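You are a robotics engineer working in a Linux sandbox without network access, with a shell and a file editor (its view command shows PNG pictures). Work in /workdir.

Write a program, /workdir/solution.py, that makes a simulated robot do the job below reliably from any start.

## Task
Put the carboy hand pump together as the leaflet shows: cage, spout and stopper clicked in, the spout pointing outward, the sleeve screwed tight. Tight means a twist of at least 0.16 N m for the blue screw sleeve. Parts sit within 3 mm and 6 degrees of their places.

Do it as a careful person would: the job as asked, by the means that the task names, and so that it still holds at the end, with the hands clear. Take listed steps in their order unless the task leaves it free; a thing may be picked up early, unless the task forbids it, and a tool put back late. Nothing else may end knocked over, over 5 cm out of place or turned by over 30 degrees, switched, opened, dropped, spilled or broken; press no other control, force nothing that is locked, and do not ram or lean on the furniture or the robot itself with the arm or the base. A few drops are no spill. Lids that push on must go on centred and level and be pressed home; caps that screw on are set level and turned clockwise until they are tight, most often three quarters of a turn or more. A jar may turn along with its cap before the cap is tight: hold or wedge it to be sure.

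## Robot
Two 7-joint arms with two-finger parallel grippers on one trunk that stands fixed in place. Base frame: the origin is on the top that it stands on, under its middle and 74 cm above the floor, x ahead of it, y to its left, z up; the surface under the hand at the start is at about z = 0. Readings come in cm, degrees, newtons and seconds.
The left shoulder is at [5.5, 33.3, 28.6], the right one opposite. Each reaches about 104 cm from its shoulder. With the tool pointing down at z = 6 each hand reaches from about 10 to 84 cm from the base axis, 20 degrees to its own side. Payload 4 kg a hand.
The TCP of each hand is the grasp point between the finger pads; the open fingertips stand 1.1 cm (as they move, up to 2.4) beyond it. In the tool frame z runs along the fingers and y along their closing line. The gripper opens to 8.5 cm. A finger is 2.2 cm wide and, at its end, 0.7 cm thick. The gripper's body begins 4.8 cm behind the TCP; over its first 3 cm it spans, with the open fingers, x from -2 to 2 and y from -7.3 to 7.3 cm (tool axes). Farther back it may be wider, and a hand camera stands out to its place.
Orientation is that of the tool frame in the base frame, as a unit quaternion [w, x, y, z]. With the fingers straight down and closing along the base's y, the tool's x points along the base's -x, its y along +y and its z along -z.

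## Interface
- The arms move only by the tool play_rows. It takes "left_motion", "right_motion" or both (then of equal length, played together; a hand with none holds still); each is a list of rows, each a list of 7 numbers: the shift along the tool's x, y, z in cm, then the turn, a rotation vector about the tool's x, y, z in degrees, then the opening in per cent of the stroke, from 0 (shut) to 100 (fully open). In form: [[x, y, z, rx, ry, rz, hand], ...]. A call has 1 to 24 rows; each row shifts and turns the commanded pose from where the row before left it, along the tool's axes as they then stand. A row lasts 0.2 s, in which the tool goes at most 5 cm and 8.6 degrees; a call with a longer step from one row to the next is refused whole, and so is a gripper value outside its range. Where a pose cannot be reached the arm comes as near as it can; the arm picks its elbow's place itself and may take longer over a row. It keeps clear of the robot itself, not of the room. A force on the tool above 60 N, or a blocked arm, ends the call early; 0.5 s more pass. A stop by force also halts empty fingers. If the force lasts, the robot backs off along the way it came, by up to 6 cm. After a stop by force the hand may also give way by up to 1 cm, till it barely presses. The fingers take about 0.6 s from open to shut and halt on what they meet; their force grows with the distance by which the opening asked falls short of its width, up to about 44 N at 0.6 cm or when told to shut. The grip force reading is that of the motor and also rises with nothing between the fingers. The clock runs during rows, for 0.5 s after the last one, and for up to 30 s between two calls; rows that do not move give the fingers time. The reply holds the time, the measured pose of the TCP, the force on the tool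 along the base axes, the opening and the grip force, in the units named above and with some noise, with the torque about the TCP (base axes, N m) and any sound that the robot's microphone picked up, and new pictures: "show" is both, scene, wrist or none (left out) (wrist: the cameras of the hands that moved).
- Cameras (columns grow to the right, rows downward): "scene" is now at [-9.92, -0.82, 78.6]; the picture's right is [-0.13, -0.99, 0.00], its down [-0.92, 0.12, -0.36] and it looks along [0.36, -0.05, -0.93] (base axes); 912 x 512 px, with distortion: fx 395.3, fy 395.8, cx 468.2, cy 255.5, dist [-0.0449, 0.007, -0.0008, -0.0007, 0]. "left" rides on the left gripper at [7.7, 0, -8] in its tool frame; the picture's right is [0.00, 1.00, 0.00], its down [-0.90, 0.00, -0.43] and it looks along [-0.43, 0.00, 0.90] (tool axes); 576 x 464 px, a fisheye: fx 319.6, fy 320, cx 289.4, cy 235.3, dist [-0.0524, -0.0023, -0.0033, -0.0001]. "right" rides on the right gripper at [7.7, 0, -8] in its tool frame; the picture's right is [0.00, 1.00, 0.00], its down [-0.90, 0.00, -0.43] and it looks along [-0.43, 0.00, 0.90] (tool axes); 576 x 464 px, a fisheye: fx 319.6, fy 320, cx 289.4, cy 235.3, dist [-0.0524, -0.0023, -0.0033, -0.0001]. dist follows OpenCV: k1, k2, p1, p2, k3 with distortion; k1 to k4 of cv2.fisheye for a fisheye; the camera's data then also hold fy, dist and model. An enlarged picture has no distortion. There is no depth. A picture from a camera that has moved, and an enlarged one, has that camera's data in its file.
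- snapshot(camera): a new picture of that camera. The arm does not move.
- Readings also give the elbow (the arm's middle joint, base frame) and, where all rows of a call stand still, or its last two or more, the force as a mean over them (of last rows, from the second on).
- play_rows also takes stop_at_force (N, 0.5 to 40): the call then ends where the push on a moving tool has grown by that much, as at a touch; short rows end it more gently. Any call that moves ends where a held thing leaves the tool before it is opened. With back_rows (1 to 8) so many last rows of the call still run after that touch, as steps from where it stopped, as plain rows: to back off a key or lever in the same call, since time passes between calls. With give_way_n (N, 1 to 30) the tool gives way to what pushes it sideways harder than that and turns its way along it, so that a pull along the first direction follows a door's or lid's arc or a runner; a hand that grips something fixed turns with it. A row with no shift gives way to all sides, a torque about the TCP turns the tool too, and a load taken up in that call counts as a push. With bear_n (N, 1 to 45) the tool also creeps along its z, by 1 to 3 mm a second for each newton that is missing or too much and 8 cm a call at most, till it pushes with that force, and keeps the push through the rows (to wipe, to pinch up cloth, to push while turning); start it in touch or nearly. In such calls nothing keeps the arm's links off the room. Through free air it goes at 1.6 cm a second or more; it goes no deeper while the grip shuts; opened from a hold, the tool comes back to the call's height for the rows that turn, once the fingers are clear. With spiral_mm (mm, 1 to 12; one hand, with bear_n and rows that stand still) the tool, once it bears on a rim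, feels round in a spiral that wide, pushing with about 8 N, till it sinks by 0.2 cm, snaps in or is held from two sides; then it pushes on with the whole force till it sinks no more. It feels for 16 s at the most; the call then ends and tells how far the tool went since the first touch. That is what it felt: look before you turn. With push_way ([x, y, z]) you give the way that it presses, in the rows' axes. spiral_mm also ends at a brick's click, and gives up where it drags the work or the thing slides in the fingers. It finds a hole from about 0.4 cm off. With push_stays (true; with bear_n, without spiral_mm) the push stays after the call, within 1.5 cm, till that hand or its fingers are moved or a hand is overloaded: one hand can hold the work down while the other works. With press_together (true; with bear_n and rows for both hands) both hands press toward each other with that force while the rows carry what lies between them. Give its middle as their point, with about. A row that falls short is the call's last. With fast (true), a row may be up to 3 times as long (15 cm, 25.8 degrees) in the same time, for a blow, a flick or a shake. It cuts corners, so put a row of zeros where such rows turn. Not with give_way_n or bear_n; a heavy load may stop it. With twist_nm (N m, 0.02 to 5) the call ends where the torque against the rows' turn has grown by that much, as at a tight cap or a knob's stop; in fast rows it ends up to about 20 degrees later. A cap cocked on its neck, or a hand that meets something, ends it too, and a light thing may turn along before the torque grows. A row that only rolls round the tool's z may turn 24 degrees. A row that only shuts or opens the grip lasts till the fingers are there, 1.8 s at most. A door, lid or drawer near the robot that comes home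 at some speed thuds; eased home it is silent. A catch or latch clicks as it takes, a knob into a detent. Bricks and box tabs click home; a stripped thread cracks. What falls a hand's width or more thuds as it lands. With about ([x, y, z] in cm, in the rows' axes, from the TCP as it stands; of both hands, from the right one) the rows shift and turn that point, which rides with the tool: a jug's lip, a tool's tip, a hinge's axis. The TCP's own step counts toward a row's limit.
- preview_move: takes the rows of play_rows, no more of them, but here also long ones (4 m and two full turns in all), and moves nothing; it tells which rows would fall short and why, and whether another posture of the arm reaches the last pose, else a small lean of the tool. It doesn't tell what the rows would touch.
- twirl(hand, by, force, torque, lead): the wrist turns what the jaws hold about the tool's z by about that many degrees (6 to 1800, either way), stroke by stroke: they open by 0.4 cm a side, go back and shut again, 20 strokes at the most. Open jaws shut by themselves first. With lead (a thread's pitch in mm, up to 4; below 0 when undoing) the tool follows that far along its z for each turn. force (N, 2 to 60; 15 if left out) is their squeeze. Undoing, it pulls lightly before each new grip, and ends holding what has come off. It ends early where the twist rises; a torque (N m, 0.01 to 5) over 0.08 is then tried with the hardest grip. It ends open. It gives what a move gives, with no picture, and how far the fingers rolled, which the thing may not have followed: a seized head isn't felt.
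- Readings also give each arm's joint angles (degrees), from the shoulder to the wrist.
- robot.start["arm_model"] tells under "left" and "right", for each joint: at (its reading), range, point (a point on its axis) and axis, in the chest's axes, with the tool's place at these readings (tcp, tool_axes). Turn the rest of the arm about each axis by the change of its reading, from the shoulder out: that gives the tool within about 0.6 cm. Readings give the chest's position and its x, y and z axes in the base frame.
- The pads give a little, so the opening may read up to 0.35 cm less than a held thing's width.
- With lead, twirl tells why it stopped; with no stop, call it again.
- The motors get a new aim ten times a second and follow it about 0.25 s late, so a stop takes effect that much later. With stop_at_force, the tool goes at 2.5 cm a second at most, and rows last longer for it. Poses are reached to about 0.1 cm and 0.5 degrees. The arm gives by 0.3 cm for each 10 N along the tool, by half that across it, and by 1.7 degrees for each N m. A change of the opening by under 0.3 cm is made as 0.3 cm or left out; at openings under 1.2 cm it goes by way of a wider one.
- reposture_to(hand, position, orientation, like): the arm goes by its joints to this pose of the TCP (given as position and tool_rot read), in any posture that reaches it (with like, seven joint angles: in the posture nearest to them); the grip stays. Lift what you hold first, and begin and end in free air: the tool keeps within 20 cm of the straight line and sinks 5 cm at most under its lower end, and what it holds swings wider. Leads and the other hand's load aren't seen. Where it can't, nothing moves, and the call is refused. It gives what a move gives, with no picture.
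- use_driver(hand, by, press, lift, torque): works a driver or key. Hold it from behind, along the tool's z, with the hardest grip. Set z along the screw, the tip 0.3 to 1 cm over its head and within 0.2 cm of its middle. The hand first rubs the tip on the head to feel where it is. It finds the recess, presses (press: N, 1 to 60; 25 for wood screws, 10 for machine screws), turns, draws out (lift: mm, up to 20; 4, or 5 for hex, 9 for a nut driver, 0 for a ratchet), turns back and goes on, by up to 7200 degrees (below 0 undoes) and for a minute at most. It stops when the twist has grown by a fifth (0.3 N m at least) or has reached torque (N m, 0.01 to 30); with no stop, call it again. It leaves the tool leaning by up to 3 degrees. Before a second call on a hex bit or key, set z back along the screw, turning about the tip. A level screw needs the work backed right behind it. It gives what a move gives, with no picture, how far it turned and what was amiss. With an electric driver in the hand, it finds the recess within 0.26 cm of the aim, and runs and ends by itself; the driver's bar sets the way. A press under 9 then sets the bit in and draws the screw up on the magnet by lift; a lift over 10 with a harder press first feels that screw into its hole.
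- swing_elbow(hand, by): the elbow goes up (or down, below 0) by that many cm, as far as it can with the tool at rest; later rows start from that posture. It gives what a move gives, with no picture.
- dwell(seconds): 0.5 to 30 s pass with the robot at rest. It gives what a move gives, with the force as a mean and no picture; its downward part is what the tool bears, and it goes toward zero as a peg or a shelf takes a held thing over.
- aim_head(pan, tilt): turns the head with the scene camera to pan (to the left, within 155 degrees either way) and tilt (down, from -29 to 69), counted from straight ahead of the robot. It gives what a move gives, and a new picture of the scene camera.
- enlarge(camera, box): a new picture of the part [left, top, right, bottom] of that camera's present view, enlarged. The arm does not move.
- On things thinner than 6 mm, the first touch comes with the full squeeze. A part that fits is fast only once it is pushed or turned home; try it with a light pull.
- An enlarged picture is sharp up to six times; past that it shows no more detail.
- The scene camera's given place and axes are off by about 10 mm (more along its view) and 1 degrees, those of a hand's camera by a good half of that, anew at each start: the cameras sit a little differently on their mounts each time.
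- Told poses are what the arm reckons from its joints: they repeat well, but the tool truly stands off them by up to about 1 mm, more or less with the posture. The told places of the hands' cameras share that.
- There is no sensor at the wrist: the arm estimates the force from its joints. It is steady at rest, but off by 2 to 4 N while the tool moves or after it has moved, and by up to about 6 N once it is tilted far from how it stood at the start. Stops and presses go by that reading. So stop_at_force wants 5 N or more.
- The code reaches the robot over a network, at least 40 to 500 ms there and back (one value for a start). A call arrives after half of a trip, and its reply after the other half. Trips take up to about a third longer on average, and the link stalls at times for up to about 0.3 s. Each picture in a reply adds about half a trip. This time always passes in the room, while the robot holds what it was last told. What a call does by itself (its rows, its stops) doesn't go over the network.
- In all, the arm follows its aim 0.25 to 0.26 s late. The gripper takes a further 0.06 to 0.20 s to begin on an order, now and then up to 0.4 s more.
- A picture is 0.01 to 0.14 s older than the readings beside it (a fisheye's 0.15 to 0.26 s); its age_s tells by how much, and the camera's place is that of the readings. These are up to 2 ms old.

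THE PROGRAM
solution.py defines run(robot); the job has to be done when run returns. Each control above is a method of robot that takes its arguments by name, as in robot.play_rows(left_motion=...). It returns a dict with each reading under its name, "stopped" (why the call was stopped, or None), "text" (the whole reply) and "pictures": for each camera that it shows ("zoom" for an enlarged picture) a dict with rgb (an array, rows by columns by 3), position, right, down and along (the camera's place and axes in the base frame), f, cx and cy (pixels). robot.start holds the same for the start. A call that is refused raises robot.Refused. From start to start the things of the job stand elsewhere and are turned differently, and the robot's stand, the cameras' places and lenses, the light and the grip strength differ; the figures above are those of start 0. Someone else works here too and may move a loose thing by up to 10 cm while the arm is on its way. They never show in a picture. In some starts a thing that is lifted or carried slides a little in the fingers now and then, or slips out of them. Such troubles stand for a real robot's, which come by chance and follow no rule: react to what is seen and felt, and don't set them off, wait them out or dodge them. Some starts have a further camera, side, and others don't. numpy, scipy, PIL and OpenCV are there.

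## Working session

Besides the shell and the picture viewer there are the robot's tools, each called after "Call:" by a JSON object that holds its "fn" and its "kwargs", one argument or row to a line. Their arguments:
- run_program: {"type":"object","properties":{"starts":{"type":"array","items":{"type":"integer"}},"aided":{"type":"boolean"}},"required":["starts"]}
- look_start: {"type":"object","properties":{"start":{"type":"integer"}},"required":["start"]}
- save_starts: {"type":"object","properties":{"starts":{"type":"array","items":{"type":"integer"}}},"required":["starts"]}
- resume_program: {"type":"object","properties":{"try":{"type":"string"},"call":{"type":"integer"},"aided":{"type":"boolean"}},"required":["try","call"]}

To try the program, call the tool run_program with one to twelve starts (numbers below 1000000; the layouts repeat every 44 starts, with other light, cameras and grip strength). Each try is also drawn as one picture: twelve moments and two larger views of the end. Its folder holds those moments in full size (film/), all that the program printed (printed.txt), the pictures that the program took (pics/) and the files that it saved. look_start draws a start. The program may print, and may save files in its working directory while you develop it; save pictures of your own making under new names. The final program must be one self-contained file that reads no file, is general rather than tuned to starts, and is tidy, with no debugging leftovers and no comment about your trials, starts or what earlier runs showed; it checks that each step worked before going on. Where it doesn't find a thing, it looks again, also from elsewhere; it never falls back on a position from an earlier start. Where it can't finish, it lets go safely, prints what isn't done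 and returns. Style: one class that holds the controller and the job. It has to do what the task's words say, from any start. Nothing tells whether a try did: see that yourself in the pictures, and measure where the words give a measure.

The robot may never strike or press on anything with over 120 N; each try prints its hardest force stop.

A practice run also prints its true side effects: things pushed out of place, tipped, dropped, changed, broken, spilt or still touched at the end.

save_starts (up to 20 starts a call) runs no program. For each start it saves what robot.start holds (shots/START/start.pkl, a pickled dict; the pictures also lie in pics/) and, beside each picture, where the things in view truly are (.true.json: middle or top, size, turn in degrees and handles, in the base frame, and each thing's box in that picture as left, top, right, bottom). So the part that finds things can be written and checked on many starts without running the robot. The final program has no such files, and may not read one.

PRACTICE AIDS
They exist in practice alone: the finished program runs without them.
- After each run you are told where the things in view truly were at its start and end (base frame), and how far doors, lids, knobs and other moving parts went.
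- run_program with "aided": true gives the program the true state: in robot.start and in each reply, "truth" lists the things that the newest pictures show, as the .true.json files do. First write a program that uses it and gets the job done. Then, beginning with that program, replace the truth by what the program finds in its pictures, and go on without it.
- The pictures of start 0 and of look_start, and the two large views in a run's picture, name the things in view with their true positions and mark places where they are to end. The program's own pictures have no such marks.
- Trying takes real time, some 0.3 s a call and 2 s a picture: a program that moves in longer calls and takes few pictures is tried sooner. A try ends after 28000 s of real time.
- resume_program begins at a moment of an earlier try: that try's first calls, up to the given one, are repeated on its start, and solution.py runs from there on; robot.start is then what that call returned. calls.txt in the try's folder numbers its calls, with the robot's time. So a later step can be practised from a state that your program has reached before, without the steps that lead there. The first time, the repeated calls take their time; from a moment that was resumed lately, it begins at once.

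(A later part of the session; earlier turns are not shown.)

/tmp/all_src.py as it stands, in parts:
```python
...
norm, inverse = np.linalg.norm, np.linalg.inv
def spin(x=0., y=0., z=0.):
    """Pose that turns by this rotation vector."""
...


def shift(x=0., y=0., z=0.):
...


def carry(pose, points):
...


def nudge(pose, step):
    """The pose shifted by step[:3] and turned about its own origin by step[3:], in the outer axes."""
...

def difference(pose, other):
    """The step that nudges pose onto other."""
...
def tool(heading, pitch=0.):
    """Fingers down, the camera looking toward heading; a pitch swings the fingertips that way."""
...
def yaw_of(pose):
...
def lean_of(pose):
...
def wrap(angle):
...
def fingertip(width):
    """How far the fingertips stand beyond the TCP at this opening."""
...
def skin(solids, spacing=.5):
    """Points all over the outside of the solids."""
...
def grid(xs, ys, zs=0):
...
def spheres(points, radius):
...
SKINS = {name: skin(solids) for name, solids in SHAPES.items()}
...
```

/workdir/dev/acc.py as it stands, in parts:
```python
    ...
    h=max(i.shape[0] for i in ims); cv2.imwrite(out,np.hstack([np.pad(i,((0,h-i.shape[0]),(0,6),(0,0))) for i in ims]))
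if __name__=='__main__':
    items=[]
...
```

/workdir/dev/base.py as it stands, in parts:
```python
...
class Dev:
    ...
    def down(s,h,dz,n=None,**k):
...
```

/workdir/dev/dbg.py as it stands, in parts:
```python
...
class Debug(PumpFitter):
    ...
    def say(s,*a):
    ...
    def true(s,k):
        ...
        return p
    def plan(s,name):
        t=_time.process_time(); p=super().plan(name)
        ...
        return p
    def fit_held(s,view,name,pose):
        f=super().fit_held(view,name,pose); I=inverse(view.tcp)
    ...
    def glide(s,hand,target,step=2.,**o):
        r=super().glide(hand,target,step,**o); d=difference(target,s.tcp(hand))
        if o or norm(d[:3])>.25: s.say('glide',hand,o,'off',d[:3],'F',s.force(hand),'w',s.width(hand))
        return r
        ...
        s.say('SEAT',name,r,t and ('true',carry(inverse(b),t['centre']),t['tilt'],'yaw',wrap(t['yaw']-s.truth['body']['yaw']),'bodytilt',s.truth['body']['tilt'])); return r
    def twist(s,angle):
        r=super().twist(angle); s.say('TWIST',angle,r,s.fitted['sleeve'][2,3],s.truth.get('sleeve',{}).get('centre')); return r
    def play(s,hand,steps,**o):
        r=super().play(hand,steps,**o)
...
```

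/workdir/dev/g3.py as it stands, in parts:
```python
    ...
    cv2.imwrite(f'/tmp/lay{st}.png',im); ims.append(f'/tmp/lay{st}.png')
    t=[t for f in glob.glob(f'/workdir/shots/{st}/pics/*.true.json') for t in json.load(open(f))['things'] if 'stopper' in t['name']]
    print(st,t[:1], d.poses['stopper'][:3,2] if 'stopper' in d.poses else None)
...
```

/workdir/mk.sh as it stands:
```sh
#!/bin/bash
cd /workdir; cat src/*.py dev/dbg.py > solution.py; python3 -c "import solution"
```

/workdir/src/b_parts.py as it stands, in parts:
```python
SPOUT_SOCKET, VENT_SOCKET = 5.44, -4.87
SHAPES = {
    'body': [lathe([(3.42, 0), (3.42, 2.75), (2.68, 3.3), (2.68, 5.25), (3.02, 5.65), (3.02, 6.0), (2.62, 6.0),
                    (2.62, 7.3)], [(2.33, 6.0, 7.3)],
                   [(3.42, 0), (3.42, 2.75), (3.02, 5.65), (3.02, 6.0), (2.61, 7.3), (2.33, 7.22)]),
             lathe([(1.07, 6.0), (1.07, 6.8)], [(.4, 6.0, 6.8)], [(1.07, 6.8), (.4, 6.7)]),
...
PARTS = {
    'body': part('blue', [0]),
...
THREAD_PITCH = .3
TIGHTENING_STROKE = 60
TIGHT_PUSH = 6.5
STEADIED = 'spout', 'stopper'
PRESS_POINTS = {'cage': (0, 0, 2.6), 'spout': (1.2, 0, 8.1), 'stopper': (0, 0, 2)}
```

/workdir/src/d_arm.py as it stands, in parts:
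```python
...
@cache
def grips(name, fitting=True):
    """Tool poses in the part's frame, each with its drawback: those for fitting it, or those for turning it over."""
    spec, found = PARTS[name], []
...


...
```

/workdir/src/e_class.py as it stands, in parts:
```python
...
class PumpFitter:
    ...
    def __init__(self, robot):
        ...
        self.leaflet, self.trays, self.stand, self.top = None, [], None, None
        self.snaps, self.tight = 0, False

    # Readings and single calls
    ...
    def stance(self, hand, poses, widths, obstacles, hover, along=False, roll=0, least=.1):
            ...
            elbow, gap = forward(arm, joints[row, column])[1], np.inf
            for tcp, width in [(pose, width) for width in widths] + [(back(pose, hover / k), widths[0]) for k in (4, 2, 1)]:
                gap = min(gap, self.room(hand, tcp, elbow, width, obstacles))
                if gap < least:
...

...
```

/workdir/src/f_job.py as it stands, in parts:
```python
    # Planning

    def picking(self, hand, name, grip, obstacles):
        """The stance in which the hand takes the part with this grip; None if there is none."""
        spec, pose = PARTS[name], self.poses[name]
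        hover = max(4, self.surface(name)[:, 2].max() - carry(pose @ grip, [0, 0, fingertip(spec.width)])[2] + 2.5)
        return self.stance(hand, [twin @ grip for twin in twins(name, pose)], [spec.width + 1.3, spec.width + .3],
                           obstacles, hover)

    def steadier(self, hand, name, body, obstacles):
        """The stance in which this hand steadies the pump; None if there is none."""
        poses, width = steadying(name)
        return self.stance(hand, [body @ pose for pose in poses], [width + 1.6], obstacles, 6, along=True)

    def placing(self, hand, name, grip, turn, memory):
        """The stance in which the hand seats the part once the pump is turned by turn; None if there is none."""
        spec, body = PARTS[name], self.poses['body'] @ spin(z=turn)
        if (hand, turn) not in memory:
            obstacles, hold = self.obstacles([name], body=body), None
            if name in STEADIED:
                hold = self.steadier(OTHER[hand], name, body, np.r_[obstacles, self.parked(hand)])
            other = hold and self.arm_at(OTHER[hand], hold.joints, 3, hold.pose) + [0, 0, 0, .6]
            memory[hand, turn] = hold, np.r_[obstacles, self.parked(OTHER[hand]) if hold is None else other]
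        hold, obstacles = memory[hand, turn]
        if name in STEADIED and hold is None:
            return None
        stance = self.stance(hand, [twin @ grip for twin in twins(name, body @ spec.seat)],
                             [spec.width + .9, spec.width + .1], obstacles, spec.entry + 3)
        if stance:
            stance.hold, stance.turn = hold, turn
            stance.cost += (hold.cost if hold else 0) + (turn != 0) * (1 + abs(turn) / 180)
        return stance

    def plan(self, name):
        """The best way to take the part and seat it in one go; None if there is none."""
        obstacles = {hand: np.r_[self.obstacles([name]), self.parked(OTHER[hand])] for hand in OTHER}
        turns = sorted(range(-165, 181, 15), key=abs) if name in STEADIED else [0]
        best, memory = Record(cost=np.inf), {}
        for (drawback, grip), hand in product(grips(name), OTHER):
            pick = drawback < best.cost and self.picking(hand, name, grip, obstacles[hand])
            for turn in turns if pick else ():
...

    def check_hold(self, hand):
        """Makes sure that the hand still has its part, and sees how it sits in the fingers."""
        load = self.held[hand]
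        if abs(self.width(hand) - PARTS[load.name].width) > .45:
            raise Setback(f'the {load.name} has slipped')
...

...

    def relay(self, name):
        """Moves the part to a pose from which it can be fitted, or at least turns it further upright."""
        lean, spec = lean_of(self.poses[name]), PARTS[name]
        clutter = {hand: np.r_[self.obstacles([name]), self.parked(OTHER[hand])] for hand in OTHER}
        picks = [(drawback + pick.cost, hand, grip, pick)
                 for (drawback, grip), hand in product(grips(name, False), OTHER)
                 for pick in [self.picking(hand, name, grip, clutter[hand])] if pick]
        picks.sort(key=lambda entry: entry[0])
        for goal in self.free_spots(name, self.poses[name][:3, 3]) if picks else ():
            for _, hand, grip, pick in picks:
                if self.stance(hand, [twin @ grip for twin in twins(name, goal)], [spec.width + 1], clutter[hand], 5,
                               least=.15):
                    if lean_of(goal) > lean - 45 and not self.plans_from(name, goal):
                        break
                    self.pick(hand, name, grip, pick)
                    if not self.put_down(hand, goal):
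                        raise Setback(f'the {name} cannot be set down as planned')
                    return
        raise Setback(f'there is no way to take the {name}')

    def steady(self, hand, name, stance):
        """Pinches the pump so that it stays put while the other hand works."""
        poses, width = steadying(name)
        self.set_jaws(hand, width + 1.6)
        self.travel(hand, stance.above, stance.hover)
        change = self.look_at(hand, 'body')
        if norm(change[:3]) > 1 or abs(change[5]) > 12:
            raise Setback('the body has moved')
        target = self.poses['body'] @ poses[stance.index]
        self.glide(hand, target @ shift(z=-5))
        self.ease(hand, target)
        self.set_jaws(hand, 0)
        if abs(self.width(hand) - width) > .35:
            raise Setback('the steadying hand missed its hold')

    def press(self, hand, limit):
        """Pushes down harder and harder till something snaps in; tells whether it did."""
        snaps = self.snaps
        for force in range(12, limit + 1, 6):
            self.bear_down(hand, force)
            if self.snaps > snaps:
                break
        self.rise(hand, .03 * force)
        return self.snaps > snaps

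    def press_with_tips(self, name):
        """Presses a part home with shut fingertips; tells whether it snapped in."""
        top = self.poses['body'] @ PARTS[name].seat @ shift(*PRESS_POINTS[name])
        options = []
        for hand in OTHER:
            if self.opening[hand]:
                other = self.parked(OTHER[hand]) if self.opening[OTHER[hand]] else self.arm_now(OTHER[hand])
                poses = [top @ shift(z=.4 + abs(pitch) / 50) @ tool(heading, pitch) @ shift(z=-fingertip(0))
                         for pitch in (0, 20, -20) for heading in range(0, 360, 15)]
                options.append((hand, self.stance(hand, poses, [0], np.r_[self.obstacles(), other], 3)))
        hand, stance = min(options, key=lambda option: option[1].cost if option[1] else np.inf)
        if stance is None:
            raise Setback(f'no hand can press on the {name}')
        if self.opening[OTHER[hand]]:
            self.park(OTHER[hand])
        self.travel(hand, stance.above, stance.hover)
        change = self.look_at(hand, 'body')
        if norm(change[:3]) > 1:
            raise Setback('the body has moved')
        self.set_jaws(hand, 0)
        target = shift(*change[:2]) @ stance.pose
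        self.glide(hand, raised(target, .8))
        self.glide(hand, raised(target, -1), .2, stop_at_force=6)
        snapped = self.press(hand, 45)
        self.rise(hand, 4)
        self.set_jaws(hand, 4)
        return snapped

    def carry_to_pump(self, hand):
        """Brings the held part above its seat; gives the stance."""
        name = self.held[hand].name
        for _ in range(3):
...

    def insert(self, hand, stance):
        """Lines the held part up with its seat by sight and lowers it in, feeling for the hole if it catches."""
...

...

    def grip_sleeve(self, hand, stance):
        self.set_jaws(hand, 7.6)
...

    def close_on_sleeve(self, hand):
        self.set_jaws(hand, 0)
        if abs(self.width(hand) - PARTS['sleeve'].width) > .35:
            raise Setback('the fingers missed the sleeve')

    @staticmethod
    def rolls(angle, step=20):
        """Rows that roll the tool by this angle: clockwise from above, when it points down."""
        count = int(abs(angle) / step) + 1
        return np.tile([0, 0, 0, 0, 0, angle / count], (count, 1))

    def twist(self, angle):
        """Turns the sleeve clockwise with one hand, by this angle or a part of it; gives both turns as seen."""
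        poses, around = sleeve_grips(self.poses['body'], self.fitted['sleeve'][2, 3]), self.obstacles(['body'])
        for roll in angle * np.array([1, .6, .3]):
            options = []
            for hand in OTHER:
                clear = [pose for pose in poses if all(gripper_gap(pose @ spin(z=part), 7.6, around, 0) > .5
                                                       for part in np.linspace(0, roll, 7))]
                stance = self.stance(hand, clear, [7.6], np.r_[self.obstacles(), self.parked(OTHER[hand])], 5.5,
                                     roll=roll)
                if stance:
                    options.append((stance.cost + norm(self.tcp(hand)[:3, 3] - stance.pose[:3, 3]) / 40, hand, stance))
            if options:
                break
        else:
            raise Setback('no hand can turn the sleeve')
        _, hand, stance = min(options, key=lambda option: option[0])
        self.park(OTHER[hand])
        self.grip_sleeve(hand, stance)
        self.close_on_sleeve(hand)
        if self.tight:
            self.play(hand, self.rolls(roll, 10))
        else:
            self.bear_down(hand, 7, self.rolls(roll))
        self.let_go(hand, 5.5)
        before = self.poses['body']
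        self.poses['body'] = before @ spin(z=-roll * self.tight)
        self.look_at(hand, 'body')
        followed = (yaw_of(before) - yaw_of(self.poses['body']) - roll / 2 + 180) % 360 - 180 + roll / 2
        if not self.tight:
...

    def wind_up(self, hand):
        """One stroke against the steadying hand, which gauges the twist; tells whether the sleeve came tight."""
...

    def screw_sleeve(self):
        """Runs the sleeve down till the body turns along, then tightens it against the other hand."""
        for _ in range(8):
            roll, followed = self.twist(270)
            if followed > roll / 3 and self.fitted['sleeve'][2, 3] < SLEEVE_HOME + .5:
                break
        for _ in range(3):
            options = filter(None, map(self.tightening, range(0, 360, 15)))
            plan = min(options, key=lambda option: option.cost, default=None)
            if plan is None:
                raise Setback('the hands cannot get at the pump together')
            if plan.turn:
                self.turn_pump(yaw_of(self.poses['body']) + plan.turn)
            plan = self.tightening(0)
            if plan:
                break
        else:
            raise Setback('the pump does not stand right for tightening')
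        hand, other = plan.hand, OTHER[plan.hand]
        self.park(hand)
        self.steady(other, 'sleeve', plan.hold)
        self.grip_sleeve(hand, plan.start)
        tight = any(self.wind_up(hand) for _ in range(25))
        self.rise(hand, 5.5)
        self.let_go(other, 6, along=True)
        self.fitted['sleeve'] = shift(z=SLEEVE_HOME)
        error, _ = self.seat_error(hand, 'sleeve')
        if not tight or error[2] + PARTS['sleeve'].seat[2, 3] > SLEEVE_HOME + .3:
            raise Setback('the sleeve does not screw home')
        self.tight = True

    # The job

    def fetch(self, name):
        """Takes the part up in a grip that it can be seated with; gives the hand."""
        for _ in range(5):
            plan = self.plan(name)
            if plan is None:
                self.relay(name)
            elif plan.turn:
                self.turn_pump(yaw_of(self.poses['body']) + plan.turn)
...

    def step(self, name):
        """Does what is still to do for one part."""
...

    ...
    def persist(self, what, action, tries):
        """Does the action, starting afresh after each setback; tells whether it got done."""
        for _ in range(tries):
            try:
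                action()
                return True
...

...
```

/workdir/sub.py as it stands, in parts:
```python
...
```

```bash
cd /workdir; python3 - <<'E'
from sub import sub
s=open('src/d_arm.py').read()
i=s.index("@cache\ndef grips")
s=s[:i]+'''def grip_at(pose, width, drawback=0., roll=0):
    """A tool pose in a part's frame, the width between the fingers there, and how far it must be able to roll on."""
    return Record(pose=pose, width=width, drawback=drawback, roll=roll)


@cache
def grips(name, fitting=True):
    """The grips for seating a part, or else all those for moving it about."""
    spec, found = PARTS[name], []
    surface = spheres(skin(SHAPES[name], .25), 0)
    tip, middle = fingertip(spec.width), spec.heights[-1] + .2
    for side in (0, 180, 90, 270) if name == 'spout' else (0,):
        for pitch, height, offset in product(range(-60, 61, 15), spec.heights, (.5, .1, -.3)):
            if pitch or offset == .5:
                pose = shift(z=height) @ tool(side, pitch) @ shift(-offset * np.sign(pitch), 0, -tip)
                drawback = abs(pitch) / 30 + (height - spec.heights[0]) / 2 + .5 - offset + (side % 180 > 0)
                found.append(grip_at(pose, spec.width, drawback))
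        for pitch, depth, offset in product(range(-180, 180, 15), () if fitting else (.9, .5), (0, -.7, .7)):
            if offset == 0 or abs(pitch) == 90:
                pose = shift(z=middle) @ tool(side, pitch) @ shift(offset, 0, depth - tip)
                found.append(grip_at(pose, spec.width, 1.9 - depth + abs(offset)))
    for side, offset in product((90, -90), (0, -.6, .6)) if name == 'stopper' and not fitting else ():
        found.append(grip_at(shift(z=1) @ spin(x=side) @ tool(0) @ shift(offset, 0, .55 - tip), 2., 3 + abs(offset)))
    return [grip for grip in found if all(
        gripper_gap(raised(grip.pose, -lift * grip.pose[2, 2]), grip.width + .2, surface, -np.inf) > -.03
        for lift in (0, 1.5, 3))]


def presses(name):
    """Poses of the shut fingers just above the point at which a part is pressed home."""
    return [grip_at(shift(*PRESS_POINTS[name]) @ shift(z=.4 + abs(pitch) / 50) @ tool(heading, pitch)
                    @ shift(z=-fingertip(0)), 0., abs(pitch) / 20)
            for pitch in (0, 20, -20) for heading in range(0, 360 if name == 'spout' else 1, 30)]


def steadying(name):
    """Tool poses in the body's frame that steady the pump while this part goes on, and the width they pinch."""
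    if name == 'stopper':
        return [shift(SPOUT_SOCKET, 0, height) @ tool(heading, pitch) @ shift(z=-fingertip(1.2))
                for height in (7.8, 8.8) for heading, pitch in ((180, 15), (180, 30), (0, -15), (0, -30))], 1.2
    return [shift(VENT_SOCKET, 0, 4.7) @ tool(heading, pitch) @ shift(z=.8 - fingertip(1.6))
            for heading in (0, -15, 15) for pitch in (45, 37, 52)], 1.6


SLEEVE_GRIP = grip_at(shift(z=2.8) @ tool(0) @ shift(z=-fingertip(6)), 6.7, roll=TIGHTENING_STROKE)


'''
open('src/d_arm.py','w').write(s)
sub('src/b_parts.py',"TIGHTENING_STROKE = 60","TIGHTENING_STROKE = 32")
sub('src/b_parts.py',"STEADIED = 'spout', 'stopper'\n","")
sub('src/e_class.py',"""            for tcp, width in [(pose, width) for width in widths] + [(back(pose, hover / k), widths[0]) for k in (4, 2, 1)]:
""","""            others = [back(pose, hover / share) for share in (4, 2, 1)]
            others += [pose @ spin(z=angle) for angle in np.linspace(roll, 0, int(abs(roll) / 25 + .99), False)]
            for tcp, width in [(pose, width) for width in widths] + [(other, widths[0]) for other in others]:
""")
sub('src/e_class.py',"        self.snaps, self.tight = 0, False\n","        self.snaps, self.setbacks, self.tight = 0, 0, False\n")

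s=open('src/f_job.py').read()
a=s.index("    # Planning"); b=s.index("    def check_hold")
s=s[:a]+'''    # Planning

    def picks(self, name, fitting=True):
        """The ways to take a part up, the best first. After setbacks their order is shaken up."""
        found, pose, luck = [], self.poses[name], np.random.default_rng(self.setbacks)
        for hand in OTHER:
            obstacles = np.r_[self.obstacles([name]), self.parked(OTHER[hand])]
            for grip in grips(name, fitting):
                poses = [twin @ grip.pose for twin in twins(name, pose)]
                hover = max(4, self.surface(name)[:, 2].max() - max(each[2, 3] for each in poses) + 4.9)
                for spare in (1.3, .6):
                    stance = self.stance(hand, poses, [grip.width + spare, grip.width + .2], obstacles, hover)
                    if stance:
                        cost = grip.drawback + stance.cost + 2 * (1.3 - spare) + luck.random() * self.setbacks / 2
                        found.append(Record(cost=cost, hand=hand, grip=grip, stance=stance, opening=grip.width + spare))
                        break
        return sorted(found, key=lambda pick: pick.cost)

    def steadied(self, name):
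        """Whether the work at this part's seat needs the other hand."""
        return name in ('spout', 'stopper') or name == 'sleeve' and name in self.fitted

    def workplace(self, hand, name, body):
        """The other hand's stance, if it is needed, and what is then in this hand's way; None if there is no room."""
        obstacles = self.obstacles([name], body=body)
        if not self.steadied(name):
            return None, np.r_[obstacles, self.parked(OTHER[hand])]
        poses, width = steadying(name)
        column = limb(*carry(body, [(PARTS[name].seat[0, 3], 0, z) for z in (20, 40)]), 6.5)
        hold = self.stance(OTHER[hand], [body @ pose for pose in poses], [width + 1.6],
                           np.r_[obstacles, self.parked(hand), column], 6, along=True)
        return hold and (hold, np.r_[obstacles, self.arm_at(OTHER[hand], hold.joints, 3, hold.pose) + [0, 0, 0, .4]])

    def placing(self, hand, name, grip, body, obstacles):
        """The stance in which the hand has this grip on the part in its seat; None if there is none."""
        seats = twins(name, body @ self.fitted.get(name, PARTS[name].seat))
        return self.stance(hand, [seat @ grip.pose for seat in seats], [grip.width + .9, grip.width + .1], obstacles,
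                           min(PARTS[name].entry + 3, 6 if name in self.fitted else np.inf), roll=grip.roll)

    def pump_goals(self, name):
        """Poses in which the pump may stand for the work on this part, each with the trouble of bringing it there."""
        body = self.poses['body']
        yield 0, body
        if not self.steadied(name):
            return
        around, pump = self.obstacles(['body']), spheres(self.surface('body', np.eye(4))[::7], .3)
        around = around[(norm(around[:, :2] - body[:2, 3], axis=1) < 27) & (around[:, 2] < 20)]
        steps = [np.r_[x, y, 0, 0, 0, turn] for x, y, turn in grid([-8, -4, 0, 4], [-8, -4, 0, 4, 8], range(-165, 166, 15))]
        for trouble, step in sorted(((1 + abs(step[5]) / 180 + norm(step[:2]) / 3, step) for step in steps),
                                    key=lambda entry: entry[0])[1:]:
            if self.on_table(nudge(body, step)[:3, 3]) and all(
                    sphere_gap(np.c_[carry(nudge(body, step * share), pump[:, :3]), pump[:, 3]], around) > .5
                    for share in (1, .75, .5, .25)):
                yield trouble, nudge(body, step)

    def plan(self, name, options, reluctance=1):
        """The best of these hands and grips for work at the part's seat, and where the pump has to stand for it."""
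        best = None
        for trouble, body in self.pump_goals(name) if options else ():
            if best and trouble * reluctance + options[0].cost >= best.cost:
                break
            for hand in OTHER:
                own = [option for option in options if option.hand == hand]
                place = own and self.workplace(hand, name, body)
                for option in own if place else ():
                    cost = trouble * reluctance + option.cost + (place[0].cost if place[0] else 0)
                    if best and cost >= best.cost:
                        break
                    stance = self.placing(hand, name, option.grip, body, place[1])
                    if stance and (best is None or cost + stance.cost < best.cost):
                        best = Record(cost=cost + stance.cost, option=option, hand=hand, stance=stance, hold=place[0],
                                      body=body if trouble else None)
        return best

    def arrange(self, name, options):
        """Plans work at the part's seat and brings the pump to where that needs it; None if there is no way."""
        for reluctance in (1, 4, 10, 30):
            plan = self.plan(name, options(), reluctance)
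            if plan is None or plan.body is None:
                return plan
            self.move_pump(plan.body)
        raise Setback('the pump does not come to stand right')

    def arrange_empty(self, name, some_grips):
        """The plan for work on a part that is in its seat, with one of these grips."""
        options = sorted((Record(cost=grip.drawback, hand=hand, grip=grip) for grip in some_grips for hand in OTHER),
                         key=lambda option: option.cost)
        plan = self.arrange(name, lambda: options)
        if plan is None:
            raise Setback(f'no hand can get at the {name}')
        return plan

    def free_spots(self, name, near):
        """Resting poses for the part at free places, first the upright ones, those in a tray and the near ones."""
        if name == 'spout' and self.stand is not None:
            yield self.stand
        obstacles, size = self.obstacles([name]), np.ptp(SKINS[name], axis=0).max() / 2
        obstacles, spots = obstacles[obstacles[:, 2] < 12], []
        for place in sorted(grid(np.arange(18, 76, 2.), np.arange(-44, 45, 2.)),
                            key=lambda spot: norm(spot - near) - 50 * self.floor(shift(*spot))):
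            gap = (norm(obstacles[:, :2] - place[:2], axis=1) - obstacles[:, 3]).min()
            if (gap > size + 3 and all(norm(place - spot) > 7 for spot in spots)
                    and all(self.on_table(place + offset) for offset in grid([-5, 5], [-5, 5]))):
                spots.append(place)
        for place in spots[:10] if name != 'spout' else ():
            yield from (pose for pose in self.guesses(name, place) if lean_of(pose) < 1)
        for place in spots[:10]:
            yield from [pose for pose in self.guesses(name, place) if 60 < lean_of(pose) < 120][::2]

    def within_reach(self, name, pose):
        """Whether the part could be seated, or else stood upright, with one grip if it rested in this pose."""
        now, self.poses[name] = self.poses[name], pose
        picks = self.picks(name)
        plan, self.poses[name] = self.plan(name, picks), now
        return plan is not None or lean_of(pose) > 45 and any(lean_of(pick.grip.pose) > 130 for pick in picks)

    # Handling parts

    def pick(self, name, way):
        hand, grip, stance = way.hand, way.grip, way.stance
        self.park(OTHER[hand])
        self.set_jaws(hand, way.opening)
        self.travel(hand, stance.above, stance.hover)
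        self.look_at(hand, name)
        twin = twins(name, self.poses[name])[stance.index]
        target, hover = twin @ grip.pose, stance.hover[2, 3] - stance.pose[2, 3]
        change = difference(stance.pose, target)
        if norm(change[:3]) > .6 or norm(change[3:]) > 8:
            raise Setback(f'the {name} has moved')
        self.glide(hand, raised(target, hover))
        self.ease(hand, target)
        self.set_jaws(hand, 0)
        del self.poses[name]
        if abs(self.width(hand) - grip.width) > .35:
            raise Setback(f'the fingers missed the {name}')
        pose = inverse(self.tcp(hand)) @ twin
        pose[1, 3] = inverse(grip.pose)[1, 3]
        self.held[hand] = Record(name=name, pose=pose, width=grip.width)
        self.glide(hand, raised(self.tcp(hand), hover), 1)
        self.check_hold(hand)

'''+s[b:]
s=s.replace("abs(self.width(hand) - PARTS[load.name].width) > .45","abs(self.width(hand) - load.width) > .45")
a=s.index("    def relay"); b=s.index("    def steady(")
s=s[:a]+'''    def relay(self, name):
        """Moves the part to a pose from which it can be seated, or at least turns it further upright."""
        lean, picks = lean_of(self.poses[name]), self.picks(name, False)
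        clutter = {hand: np.r_[self.obstacles([name]), self.parked(OTHER[hand])] for hand in OTHER}
        for goal in self.free_spots(name, self.poses[name][:3, 3]) if picks else ():
            way = next((pick for pick in picks if self.stance(
                pick.hand, [twin @ pick.grip.pose for twin in twins(name, goal)], [pick.grip.width + 1],
                clutter[pick.hand], 5, least=.15)), None)
            if way and (lean_of(goal) < lean - 45 or self.within_reach(name, goal)):
                self.pick(name, way)
                if not self.put_down(way.hand, goal):
                    raise Setback(f'the {name} cannot be set down as planned')
                return
        raise Setback(f'there is no way to take the {name}')

    def approach_pump(self, hand, stance):
        """Takes a hand to where it can go into this stance, and makes sure that the pump still stands there."""
        self.travel(hand, stance.above, stance.hover)
        before = self.poses['body']
        change = self.look_at(hand, 'body')
        if norm(change[:3]) > 1 or abs(change[5]) > 10:
            raise Setback('the body has moved')
        return self.poses['body'] @ inverse(before) @ stance.pose

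'''+s[b:]
a=s.index("    def steady("); b=s.index("    def press(")
s=s[:a]+'''    def steady(self, hand, name, stance):
        """Pinches the pump so that it stays put while the other hand works."""
        poses, width = steadying(name)
        self.set_jaws(hand, width + 1.6)
        self.approach_pump(hand, stance)
        target = self.poses['body'] @ poses[stance.index]
        self.glide(hand, target @ shift(z=-5))
        self.ease(hand, target)
        self.set_jaws(hand, 0)
        if abs(self.width(hand) - width) > .35:
            raise Setback('the steadying hand missed its hold')

    def take_stand(self, name, plan, opening):
        """Brings both hands to where the plan for a seated part has them; gives the working hand's target."""
        before = self.poses['body']
        if plan.hold:
            self.park(plan.hand)
            self.steady(OTHER[plan.hand], name, plan.hold)
        else:
            self.park(OTHER[plan.hand])
        self.set_jaws(plan.hand, opening)
        self.approach_pump(plan.hand, plan.stance)
        return self.poses['body'] @ inverse(before) @ plan.stance.pose

'''+s[b:]
a=s.index("    def press_with_tips"); b=s.index("    def insert(")
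s=s[:a]+'''    def press_with_tips(self, name):
        """Presses a part home with shut fingertips; tells whether it snapped in."""
        plan = self.arrange_empty(name, presses(name))
        hand, target = plan.hand, self.take_stand(name, plan, 5)
        self.set_jaws(hand, 0)
        self.glide(hand, raised(target, .8))
        snaps = self.snaps
        self.glide(hand, raised(target, -1), .2, stop_at_force=6)
        self.press(hand, 48)
        self.rise(hand, 5)
        self.set_jaws(hand, 5)
        if plan.hold:
            self.let_go(OTHER[hand], 6, along=True)
        return self.snaps > snaps

    def carry_to_pump(self, hand):
        """Brings the held part above its seat; gives the stance, and that of the other hand if it is needed."""
        load = self.held[hand]
        for _ in range(3):
            place = self.workplace(hand, load.name, self.poses['body'])
            stance = place and self.placing(hand, load.name, grip_at(inverse(load.pose), load.width),
                                            self.poses['body'], place[1])
            if stance is None:
                break
            self.travel(hand, stance.above, stance.hover)
            change = self.look_at(hand, 'body')
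            if norm(change[:3]) < .8 and abs(change[5]) < 8:
                return stance, place[0]
        raise Setback(f'the {load.name} cannot be brought to its seat')

'''+s[b:]
a=s.index("    def grip_sleeve"); b=s.index("    def wind_up")
s=s[:a]+'''    def close_on_sleeve(self, hand):
        self.set_jaws(hand, 0)
        if abs(self.width(hand) - PARTS['sleeve'].width) > .35:
            raise Setback('the fingers missed the sleeve')

    def take_sleeve(self, angle):
        """Grips the sleeve so as to roll it clockwise by this angle or a part of it; gives the hand and that roll."""
        pump = spheres(self.surface('body'), .03)
        poses = [twin @ SLEEVE_GRIP.pose for twin in twins('sleeve', self.poses['body'] @ self.fitted['sleeve'])]
        poses = [pose for pose in poses if gripper_gap(pose, 7.6, pump, 0) > .5]
        for roll in angle * np.array([1, .6, .3]):
            options = [(stance.cost + norm(self.tcp(hand)[:3, 3] - stance.pose[:3, 3]) / 40, hand, stance)
                       for hand in OTHER
                       for stance in [self.stance(hand, poses, [7.6], np.r_[self.obstacles(['body']),
                                                  self.parked(OTHER[hand])], 6, roll=roll, least=.5)] if stance]
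            if options:
                _, hand, stance = min(options, key=lambda option: option[0])
                self.park(OTHER[hand])
                self.set_jaws(hand, 7.6)
                target = self.approach_pump(hand, stance)
                self.glide(hand, raised(target, 5))
                self.ease(hand, target)
                self.close_on_sleeve(hand)
                return hand, roll
        raise Setback('no hand can turn the sleeve')

    @staticmethod
    def rolls(angle, step=20):
        """Rows that roll the tool by this angle: clockwise from above, when it points down."""
        count = int(abs(angle) / step) + 1
        return np.tile([0, 0, 0, 0, 0, angle / count], (count, 1))

    def run_down(self, angle):
        """Notes that the sleeve went on by this angle."""
        self.fitted['sleeve'] = shift(z=max(SLEEVE_HOME, self.fitted['sleeve'][2, 3] - angle / 360 * THREAD_PITCH))

    def run_sleeve(self):
        """One long stroke of the sleeve with one hand; tells whether the body has begun to turn along."""
        hand, roll = self.take_sleeve(270)
        self.bear_down(hand, 7, self.rolls(roll))
        self.let_go(hand, 6)
        followed = wrap(-self.look_at(hand, 'body')[5] - roll / 2) + roll / 2
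        self.run_down(roll - followed)
        return followed > 20 and self.fitted['sleeve'][2, 3] < SLEEVE_HOME + .5

    def move_pump(self, goal):
        """Lifts the pump a little by its sleeve and sets it down in this pose."""
        for _ in range(6):
            step = difference(self.poses['body'], goal)
            if norm(step[:3]) < .8 and abs(step[5]) < 5:
                return
            hand, roll = self.take_sleeve(-np.clip(step[5], -170, 170))
            step = np.r_[step[:2], 0, 0, 0, -roll]
            target = nudge(self.tcp(hand), step)
            self.rise(hand, .6)
            self.glide(hand, raised(target, .6), 1)
            self.glide(hand, target, .2, stop_at_force=6)
            self.poses['body'] = nudge(self.poses['body'], step)
            self.let_go(hand, 6)
            self.look_at(hand, 'body')
        raise Setback('the pump does not come along')

'''+s[b:]
a=s.index("    def screw_sleeve"); b=s.index("    def step(")
s=s[:a]+'''    def screw_sleeve(self):
        """Runs the sleeve down till the body turns along, then tightens it against the other hand."""
        any(self.run_sleeve() for _ in range(8))
        plan = self.arrange_empty('sleeve', [SLEEVE_GRIP])
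        hand, target = plan.hand, self.take_stand('sleeve', plan, 7.6)
        self.glide(hand, raised(target, 5))
        self.ease(hand, target)
        tight = any(self.wind_up(hand) for _ in range(40))
        self.rise(hand, 6)
        self.let_go(OTHER[hand], 6, along=True)
        self.fitted['sleeve'] = shift(z=SLEEVE_HOME)
        error, _ = self.seat_error(hand, 'sleeve')
        if not tight or error[2] + PARTS['sleeve'].seat[2, 3] > SLEEVE_HOME + .3:
            raise Setback('the sleeve does not screw home')
        self.tight = True

    # The job

    def fetch(self, name):
        """Takes the part up in a grip that it can be seated with; gives the hand."""
        for _ in range(4):
            plan = self.arrange(name, lambda: self.picks(name))
            if plan:
                self.pick(name, plan.option)
                return plan.hand
            self.relay(name)
        raise Setback(f'the {name} cannot be taken up')

    def fit(self, name):
        """Takes a part to its seat and leaves it there."""
        spec, hand = PARTS[name], self.fetch(name)
        stance, hold = self.carry_to_pump(hand)
        if hold:
            self.steady(OTHER[hand], name, hold)
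        snaps = self.snaps
        self.insert(hand, stance)
        if hold and self.snaps == snaps and lean_of(self.tcp(hand)) > 145:
            self.press(hand, 36)
        self.let_go(hand, max(4, np.ptp(SKINS[name][:, 2]) - spec.heights[0] + 2))
        self.fitted[name] = spec.seat
        self.clicked[name] = self.snaps > snaps
        if hold:
            self.let_go(OTHER[hand], 6, along=True)
        self.seat_error(hand, name)

'''+s[b:]
s=s.replace("""        for _ in range(tries):
            try:
                action()""","""        for self.setbacks in range(tries):
            try:
                action()""")
open('src/f_job.py','w').write(s)
E
cat > dev/pl.py <<'E'
# offline check of the planner on true layouts
from rp import *
import time
H={'valve':2,'cage':2.6,'bellows':4.6,'top':3.7,'sleeve':5.3,'stopper':2}
def layout(st):
    T={}
    for f in glob.glob(f'/workdir/shots/{st}/pics/*.true.json'):
        for t in json.load(open(f))['things']: T[t['name'] if 'tray' in t['name'] else t['name'].split()[-1]]=t
    d=PumpFitter(Record(start=pickle.load(open(f'/workdir/shots/{st}/start.pkl','rb'))))
    for k,t in T.items():
        c=np.array(t['centre'],float) if 'centre' in t else None
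        if k=='body': d.poses[k]=shift(c[0],c[1],0)@spin(z=t['yaw'])@shift(-.415)
        elif k=='spout': d.note_pose(k,shift(c[0],c[1],.5)@spin(z=t['yaw'])@shift(-3.15))
        elif k in H: d.poses[k]=shift(*c)@spin(z=t['yaw']+90)@spin(y=t['tilt'])@shift(z=-H[k]/2)
        elif 'tray' in k: d.trays.append(shift(c[0],c[1])@spin(z=t['yaw']+90))
        elif k=='leaflet': d.leaflet=shift(c[0],c[1])@spin(z=t['yaw']+90)@shift(-9.65)
    d.top=np.ones((200,280),np.uint8); d.top[:20]=0
    return d
def dry(d,out):
    def pick(name,way):
        d.way=way; d.name=name
        out.append(f"{name[:3]}:{way.hand[0]}{way.cost:.1f}/g{180-lean_of(way.grip.pose):.0f}/l{180-lean_of(way.stance.pose):.0f}"+('n' if way.opening<way.grip.width+1 else ''))
    def put(hand,goal): d.poses[d.name]=goal; out.append(f'>{goal[:2,3].round()}l{lean_of(goal):.0f}'); return True
    def move(goal): out.append(f"MOVE{difference(d.poses['body'],goal)[[0,1,5]].round()}"); d.poses['body']=goal
    d.pick,d.put_down,d.move_pump=pick,put,move
if __name__=='__main__':
  for st in map(int,sys.argv[1:]):
    d=layout(st); out=[]; t=time.time(); dry(d,out)
    for k in ORDER:
      try:
        if k in d.poses:
            d.fetch(k); del d.poses[k]
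        d.fitted[k]=PARTS[k].seat
        if k=='sleeve':
            d.fitted[k]=shift(z=6); p=d.arrange_empty(k,[SLEEVE_GRIP]); out.append(f"T:{p.hand[0]}{p.cost:.1f}@{yaw_of(d.poses['body']):.0f}")
        if PARTS[k].clicks: p=d.arrange_empty(k,presses(k)); out.append(f'P{p.hand[0]}{p.cost:.1f}')
      except Setback as e: out.append('!!'+str(e)); d.fitted[k]=PARTS[k].seat; d.poses.pop(k,None)
    print(st,' '.join(out),f'{time.time()-t:.0f}s',flush=True)
E
cd dev; (OMP_NUM_THREADS=1 timeout 560 python3 pl.py 0 1 2 3 4 5 > /tmp/p1.txt 2>&1 &) ; OMP_NUM_THREADS=1 timeout 560 python3 pl.py 6 7 8 9 10 11; sleep 15; cat /tmp/p1.txt
```

```text
6 val:l0.6/g15/l15 cag:r0.6/g15/l15 Pl0.8 bel:l0.2/g0/l0 top:l0.0/g0/l0 sle:r0.0/g0/l0 T:l1.3@115 MOVE[  0.   0. 135.] spo:r0.5/g15/l15 Pr0.7 sto:l4.9/g90/l15 >[ 23. -20.]l90 MOVE[ 0.  0. 30.] sto:l3.4/g60/l30 Pl1.6 91s
7 val:l0.1/g0/l0 cag:r0.1/g0/l0 Pr0.8 bel:r0.0/g0/l0 top:r0.5/g0/l0 sle:l0.0/g0/l0 T:l0.9@-56 spo:r2.4/g15/l15 Pl0.7 sto:r5.1/g90/l0 >[68. -9.]l90 MOVE[ 0.  0. 15.] sto:l3.7/g60/l30 Pl1.7 48s
8 val:l0.1/g0/l0 cag:r0.1/g0/l0 Pl0.8 bel:l0.0/g0/l0 top:l0.7/g15/l15 sle:r0.2/g0/l0 MOVE[  0.   0. -15.] T:r1.0@-94 MOVE[ 0.  0. 15.] spo:r0.5/g15/l15 Pr1.2 sto:r5.1/g90/l15 >[ 30. -35.]l90 MOVE[  0.   0. 150.] sto:r4.6/g45/l45 MOVE[ -0.   0. -90.] Pl1.5 62s
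9 val:r1.1/g30/l30 cag:r0.6/g15/l15 Pl0.8 bel:r0.0/g0/l0 top:l0.5/g15/l15 sle:r0.5/g15/l15 MOVE[  0.   0. -90.] T:r1.0@-115 spo:r1.1/g15/l15 Pr0.8 MOVE[  0.  -0. -15.] sto:l2.4/g30/l30 Pl3.5 150s
10 val:l0.6/g15/l15 cag:r0.1/g0/l0 Pr0.8 bel:r0.0/g0/l0 top:r1.0/g30/l30 sle:r0.3/g0/l0 MOVE[  0.   0. -15.] T:l1.1@128 MOVE[  0.   0. 150.] spo:r0.5/g15/l15 Pr1.0 MOVE[  0.   0. 165.] sto:r3.7/g60/l30 Pr1.8 58s
11 val:l0.7/g15/l15 cag:l1.1/g30/l30 Pr0.8 bel:l0.5/g15/l15 top:l0.0/g0/l2 sle:r0.1/g0/l0 MOVE[  0.   0. -15.] T:l1.4@133 MOVE[ 0.  0. 90.] spo:r0.5/g15/l15 Pr0.7 sto:l6.3/g90/l15n >[ 23. -22.]l90 MOVE[-0.  0. 60.] sto:l3.4/g60/l30 Pl1.6 102s
0 val:l0.6/g15/l15 cag:l0.6/g15/l15 Pr0.8 bel:r0.5/g15/l15 top:l0.0/g0/l0 sle:l0.0/g0/l0 MOVE[  0.   0. -90.] T:r0.9@-115 spo:r0.9/g15/l15 Pr0.7 !!there is no way to take the stopper 19s
1 val:r0.1/g0/l0 cag:r0.1/g0/l0 Pr0.8 bel:r0.0/g0/l0 top:l0.5/g15/l15 sle:r0.0/g0/l0 MOVE[  0.  -0. -60.] T:r1.0@-97 spo:r0.5/g15/l15 Pr0.8 MOVE[   0.    0. -165.] sto:r3.9/g60/l30 Pr2.3 61s
2 val:r0.1/g0/l0 cag:r0.1/g0/l0 Pr0.8 bel:l0.3/g0/l0 top:l0.5/g15/l15 sle:r0.3/g0/l0 MOVE[  0.   0. -15.] T:l1.1@136 MOVE[ -0.   0. 135.] spo:r0.5/g15/l15 Pr0.8 sto:l2.0/g30/l30 Pl2.3 31s
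3 val:r0.1/g0/l0 cag:r0.1/g0/l0 Pl0.8 bel:l0.1/g0/l0 top:l0.5/g15/l15 sle:r0.1/g0/l0 MOVE[  0.   0. -45.] T:l1.1@126 MOVE[  0.   0. 150.] spo:r0.5/g15/l15 Pr0.9 !!there is no way to take the stopper 19s
4 val:l0.6/g15/l15 cag:r0.1/g0/l0 Pl0.8 bel:r0.0/g0/l0 top:r0.5/g15/l15 sle:r0.1/g0/l0 T:r1.1@-159 MOVE[  0.   0. -15.] spo:r0.5/g15/l15 Pr0.7 !!there is no way to take the stopper 15s
5 val:r0.1/g0/l0 cag:r0.1/g0/l0 Pl0.8 bel:l0.0/g0/l0 top:r1.0/g30/l30 sle:r0.5/g15/l15 MOVE[  0.   0. 105.] T:l0.9@118 MOVE[   0.    0. -165.] spo:r0.5/g15/l15 Pr1.5 sto:r4.9/g90/l15 >[ 27. -36.]l90 MOVE[ 0.  0. 60.] sto:r3.4/g60/l30 MOVE[  0.   0. -45.] Pl1.6 78s
```

```bash
cd /workdir; python3 - <<'E'
from sub import sub
s=open('dev/dbg.py').read()
a=s.index("    def plan(s,name):"); b=s.index("    def fit_held")
s=s[:a]+'''    def plan(s,name,options,reluctance=1):
        t=_time.process_time(); p=super().plan(name,options,reluctance)
        s.say('PLAN',name,len(options),p and (p.hand,f'cost {p.cost:.1f} pitch {180-lean_of(p.option.grip.pose):.0f}',p.option.grip.pose[:3,3],None if p.body is None else difference(s.poses['body'],p.body)[[0,1,5]],p.hold and p.hold.index),f'{_time.process_time()-t:.1f}s')
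        return p
    def pick(s,name,way):
        s.say('PICK',name,way.hand,f'open {way.opening:.1f} pitch {180-lean_of(way.grip.pose):.0f} lean {180-lean_of(way.stance.pose):.0f}'); super().pick(name,way)
    def put_down(s,hand,goal):
        r=super().put_down(hand,goal)
        if r: s.say('PUT',goal[:3,3],round(lean_of(goal)))
        return r
    def move_pump(s,goal):
        super().move_pump(goal); s.say('MOVED',difference(goal,s.poses['body']))
'''+s[b:]
a=s.index("    def twist(s"); b=s.index("    def play(s")
s=s[:a]+'''    def run_sleeve(s):
        r=super().run_sleeve(); s.say('RUN',r,s.fitted['sleeve'][2,3],s.truth.get('sleeve',{}).get('centre')); return r
'''+s[b:]
s=s.replace("if o or norm(d[:3])>.25:","if r or norm(d[:3])>.25 or step<.3:")
open('dev/dbg.py','w').write(s)
E
./mk.sh
```

```text
(no output)
```

Call:
{"fn": "run_program", "kwargs": {
  "starts": [2],
  "aided": true
}}

```text
start 2: the program ran to its end; ended at 1041 s after 504 calls; force stops 0; side effects: none; picture: runs/018_start2/film.png
truly, at the start (base frame, cm): hand pump body middle [29.5, -3.5, 3.7], turned 151.0 degrees; red mushroom valve middle [31.3, 14.3, 1.4], turned -67.0 degrees; pale blue bellows middle [31.6, 22.6, 2.7], turned 124.0 degrees; white push top middle [21.9, -26.0, 2.3], turned -78.0 degrees; white valve cage middle [21.6, 18.8, 1.7], turned -68.0 degrees; blue screw sleeve middle [32.9, -26.5, 3.1], turned -74.0 degrees; white spout middle [31.2, -33.1, 4.6], turned 12.0 degrees; red vent stopper middle [22.1, -34.9, 1.6], turned -78.0 degrees; hand pump leaflet middle [54.3, -8.1, 13.3], turned -88.0 degrees; valve parts tray middle [27.8, 17.7, 0.7], turned -88.0 degrees; spout parts tray middle [29.0, -28.6, 2.5], turned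 -78.0 degrees
truly, at the end (base frame, cm): hand pump body middle [28.1, -5.4, 3.7], turned -91.0 degrees; red mushroom valve middle [28.1, -5.0, 7.1], turned 171.0 degrees; pale blue bellows middle [28.1, -5.1, 8.3], turned -117.0 degrees; white push top middle [28.1, -5.0, 11.7], turned 122.0 degrees; white valve cage middle [28.2, -5.0, 7.3], turned 141.0 degrees; blue screw sleeve middle [28.2, -5.0, 8.7], turned -119.0 degrees; white spout middle [28.2, -13.6, 8.5], turned -87.0 degrees; red vent stopper middle [22.1, -34.9, 1.6], turned -78.0 degrees; spout parts tray middle [29.0, -28.6, 2.5], turned -78.0 degrees; valve parts tray middle [27.8, 17.7, 0.7], turned -88.0 degrees
[221] top: the top does not go in
[312] sleeve: the body has moved
[474] stopper: there is no way to take the stopper
[482] stopper: there is no way to take the stopper
[487] stopper: there is no way to take the stopper
[489] stopper: there is no way to take the stopper
[491] stopper: there is no way to take the stopper
[493] stopper: there is no way to take the stopper
[495] stopper: there is no way to take the stopper
[497] stopper: there is no way to take the stopper
[504] Not done: stopper.
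```

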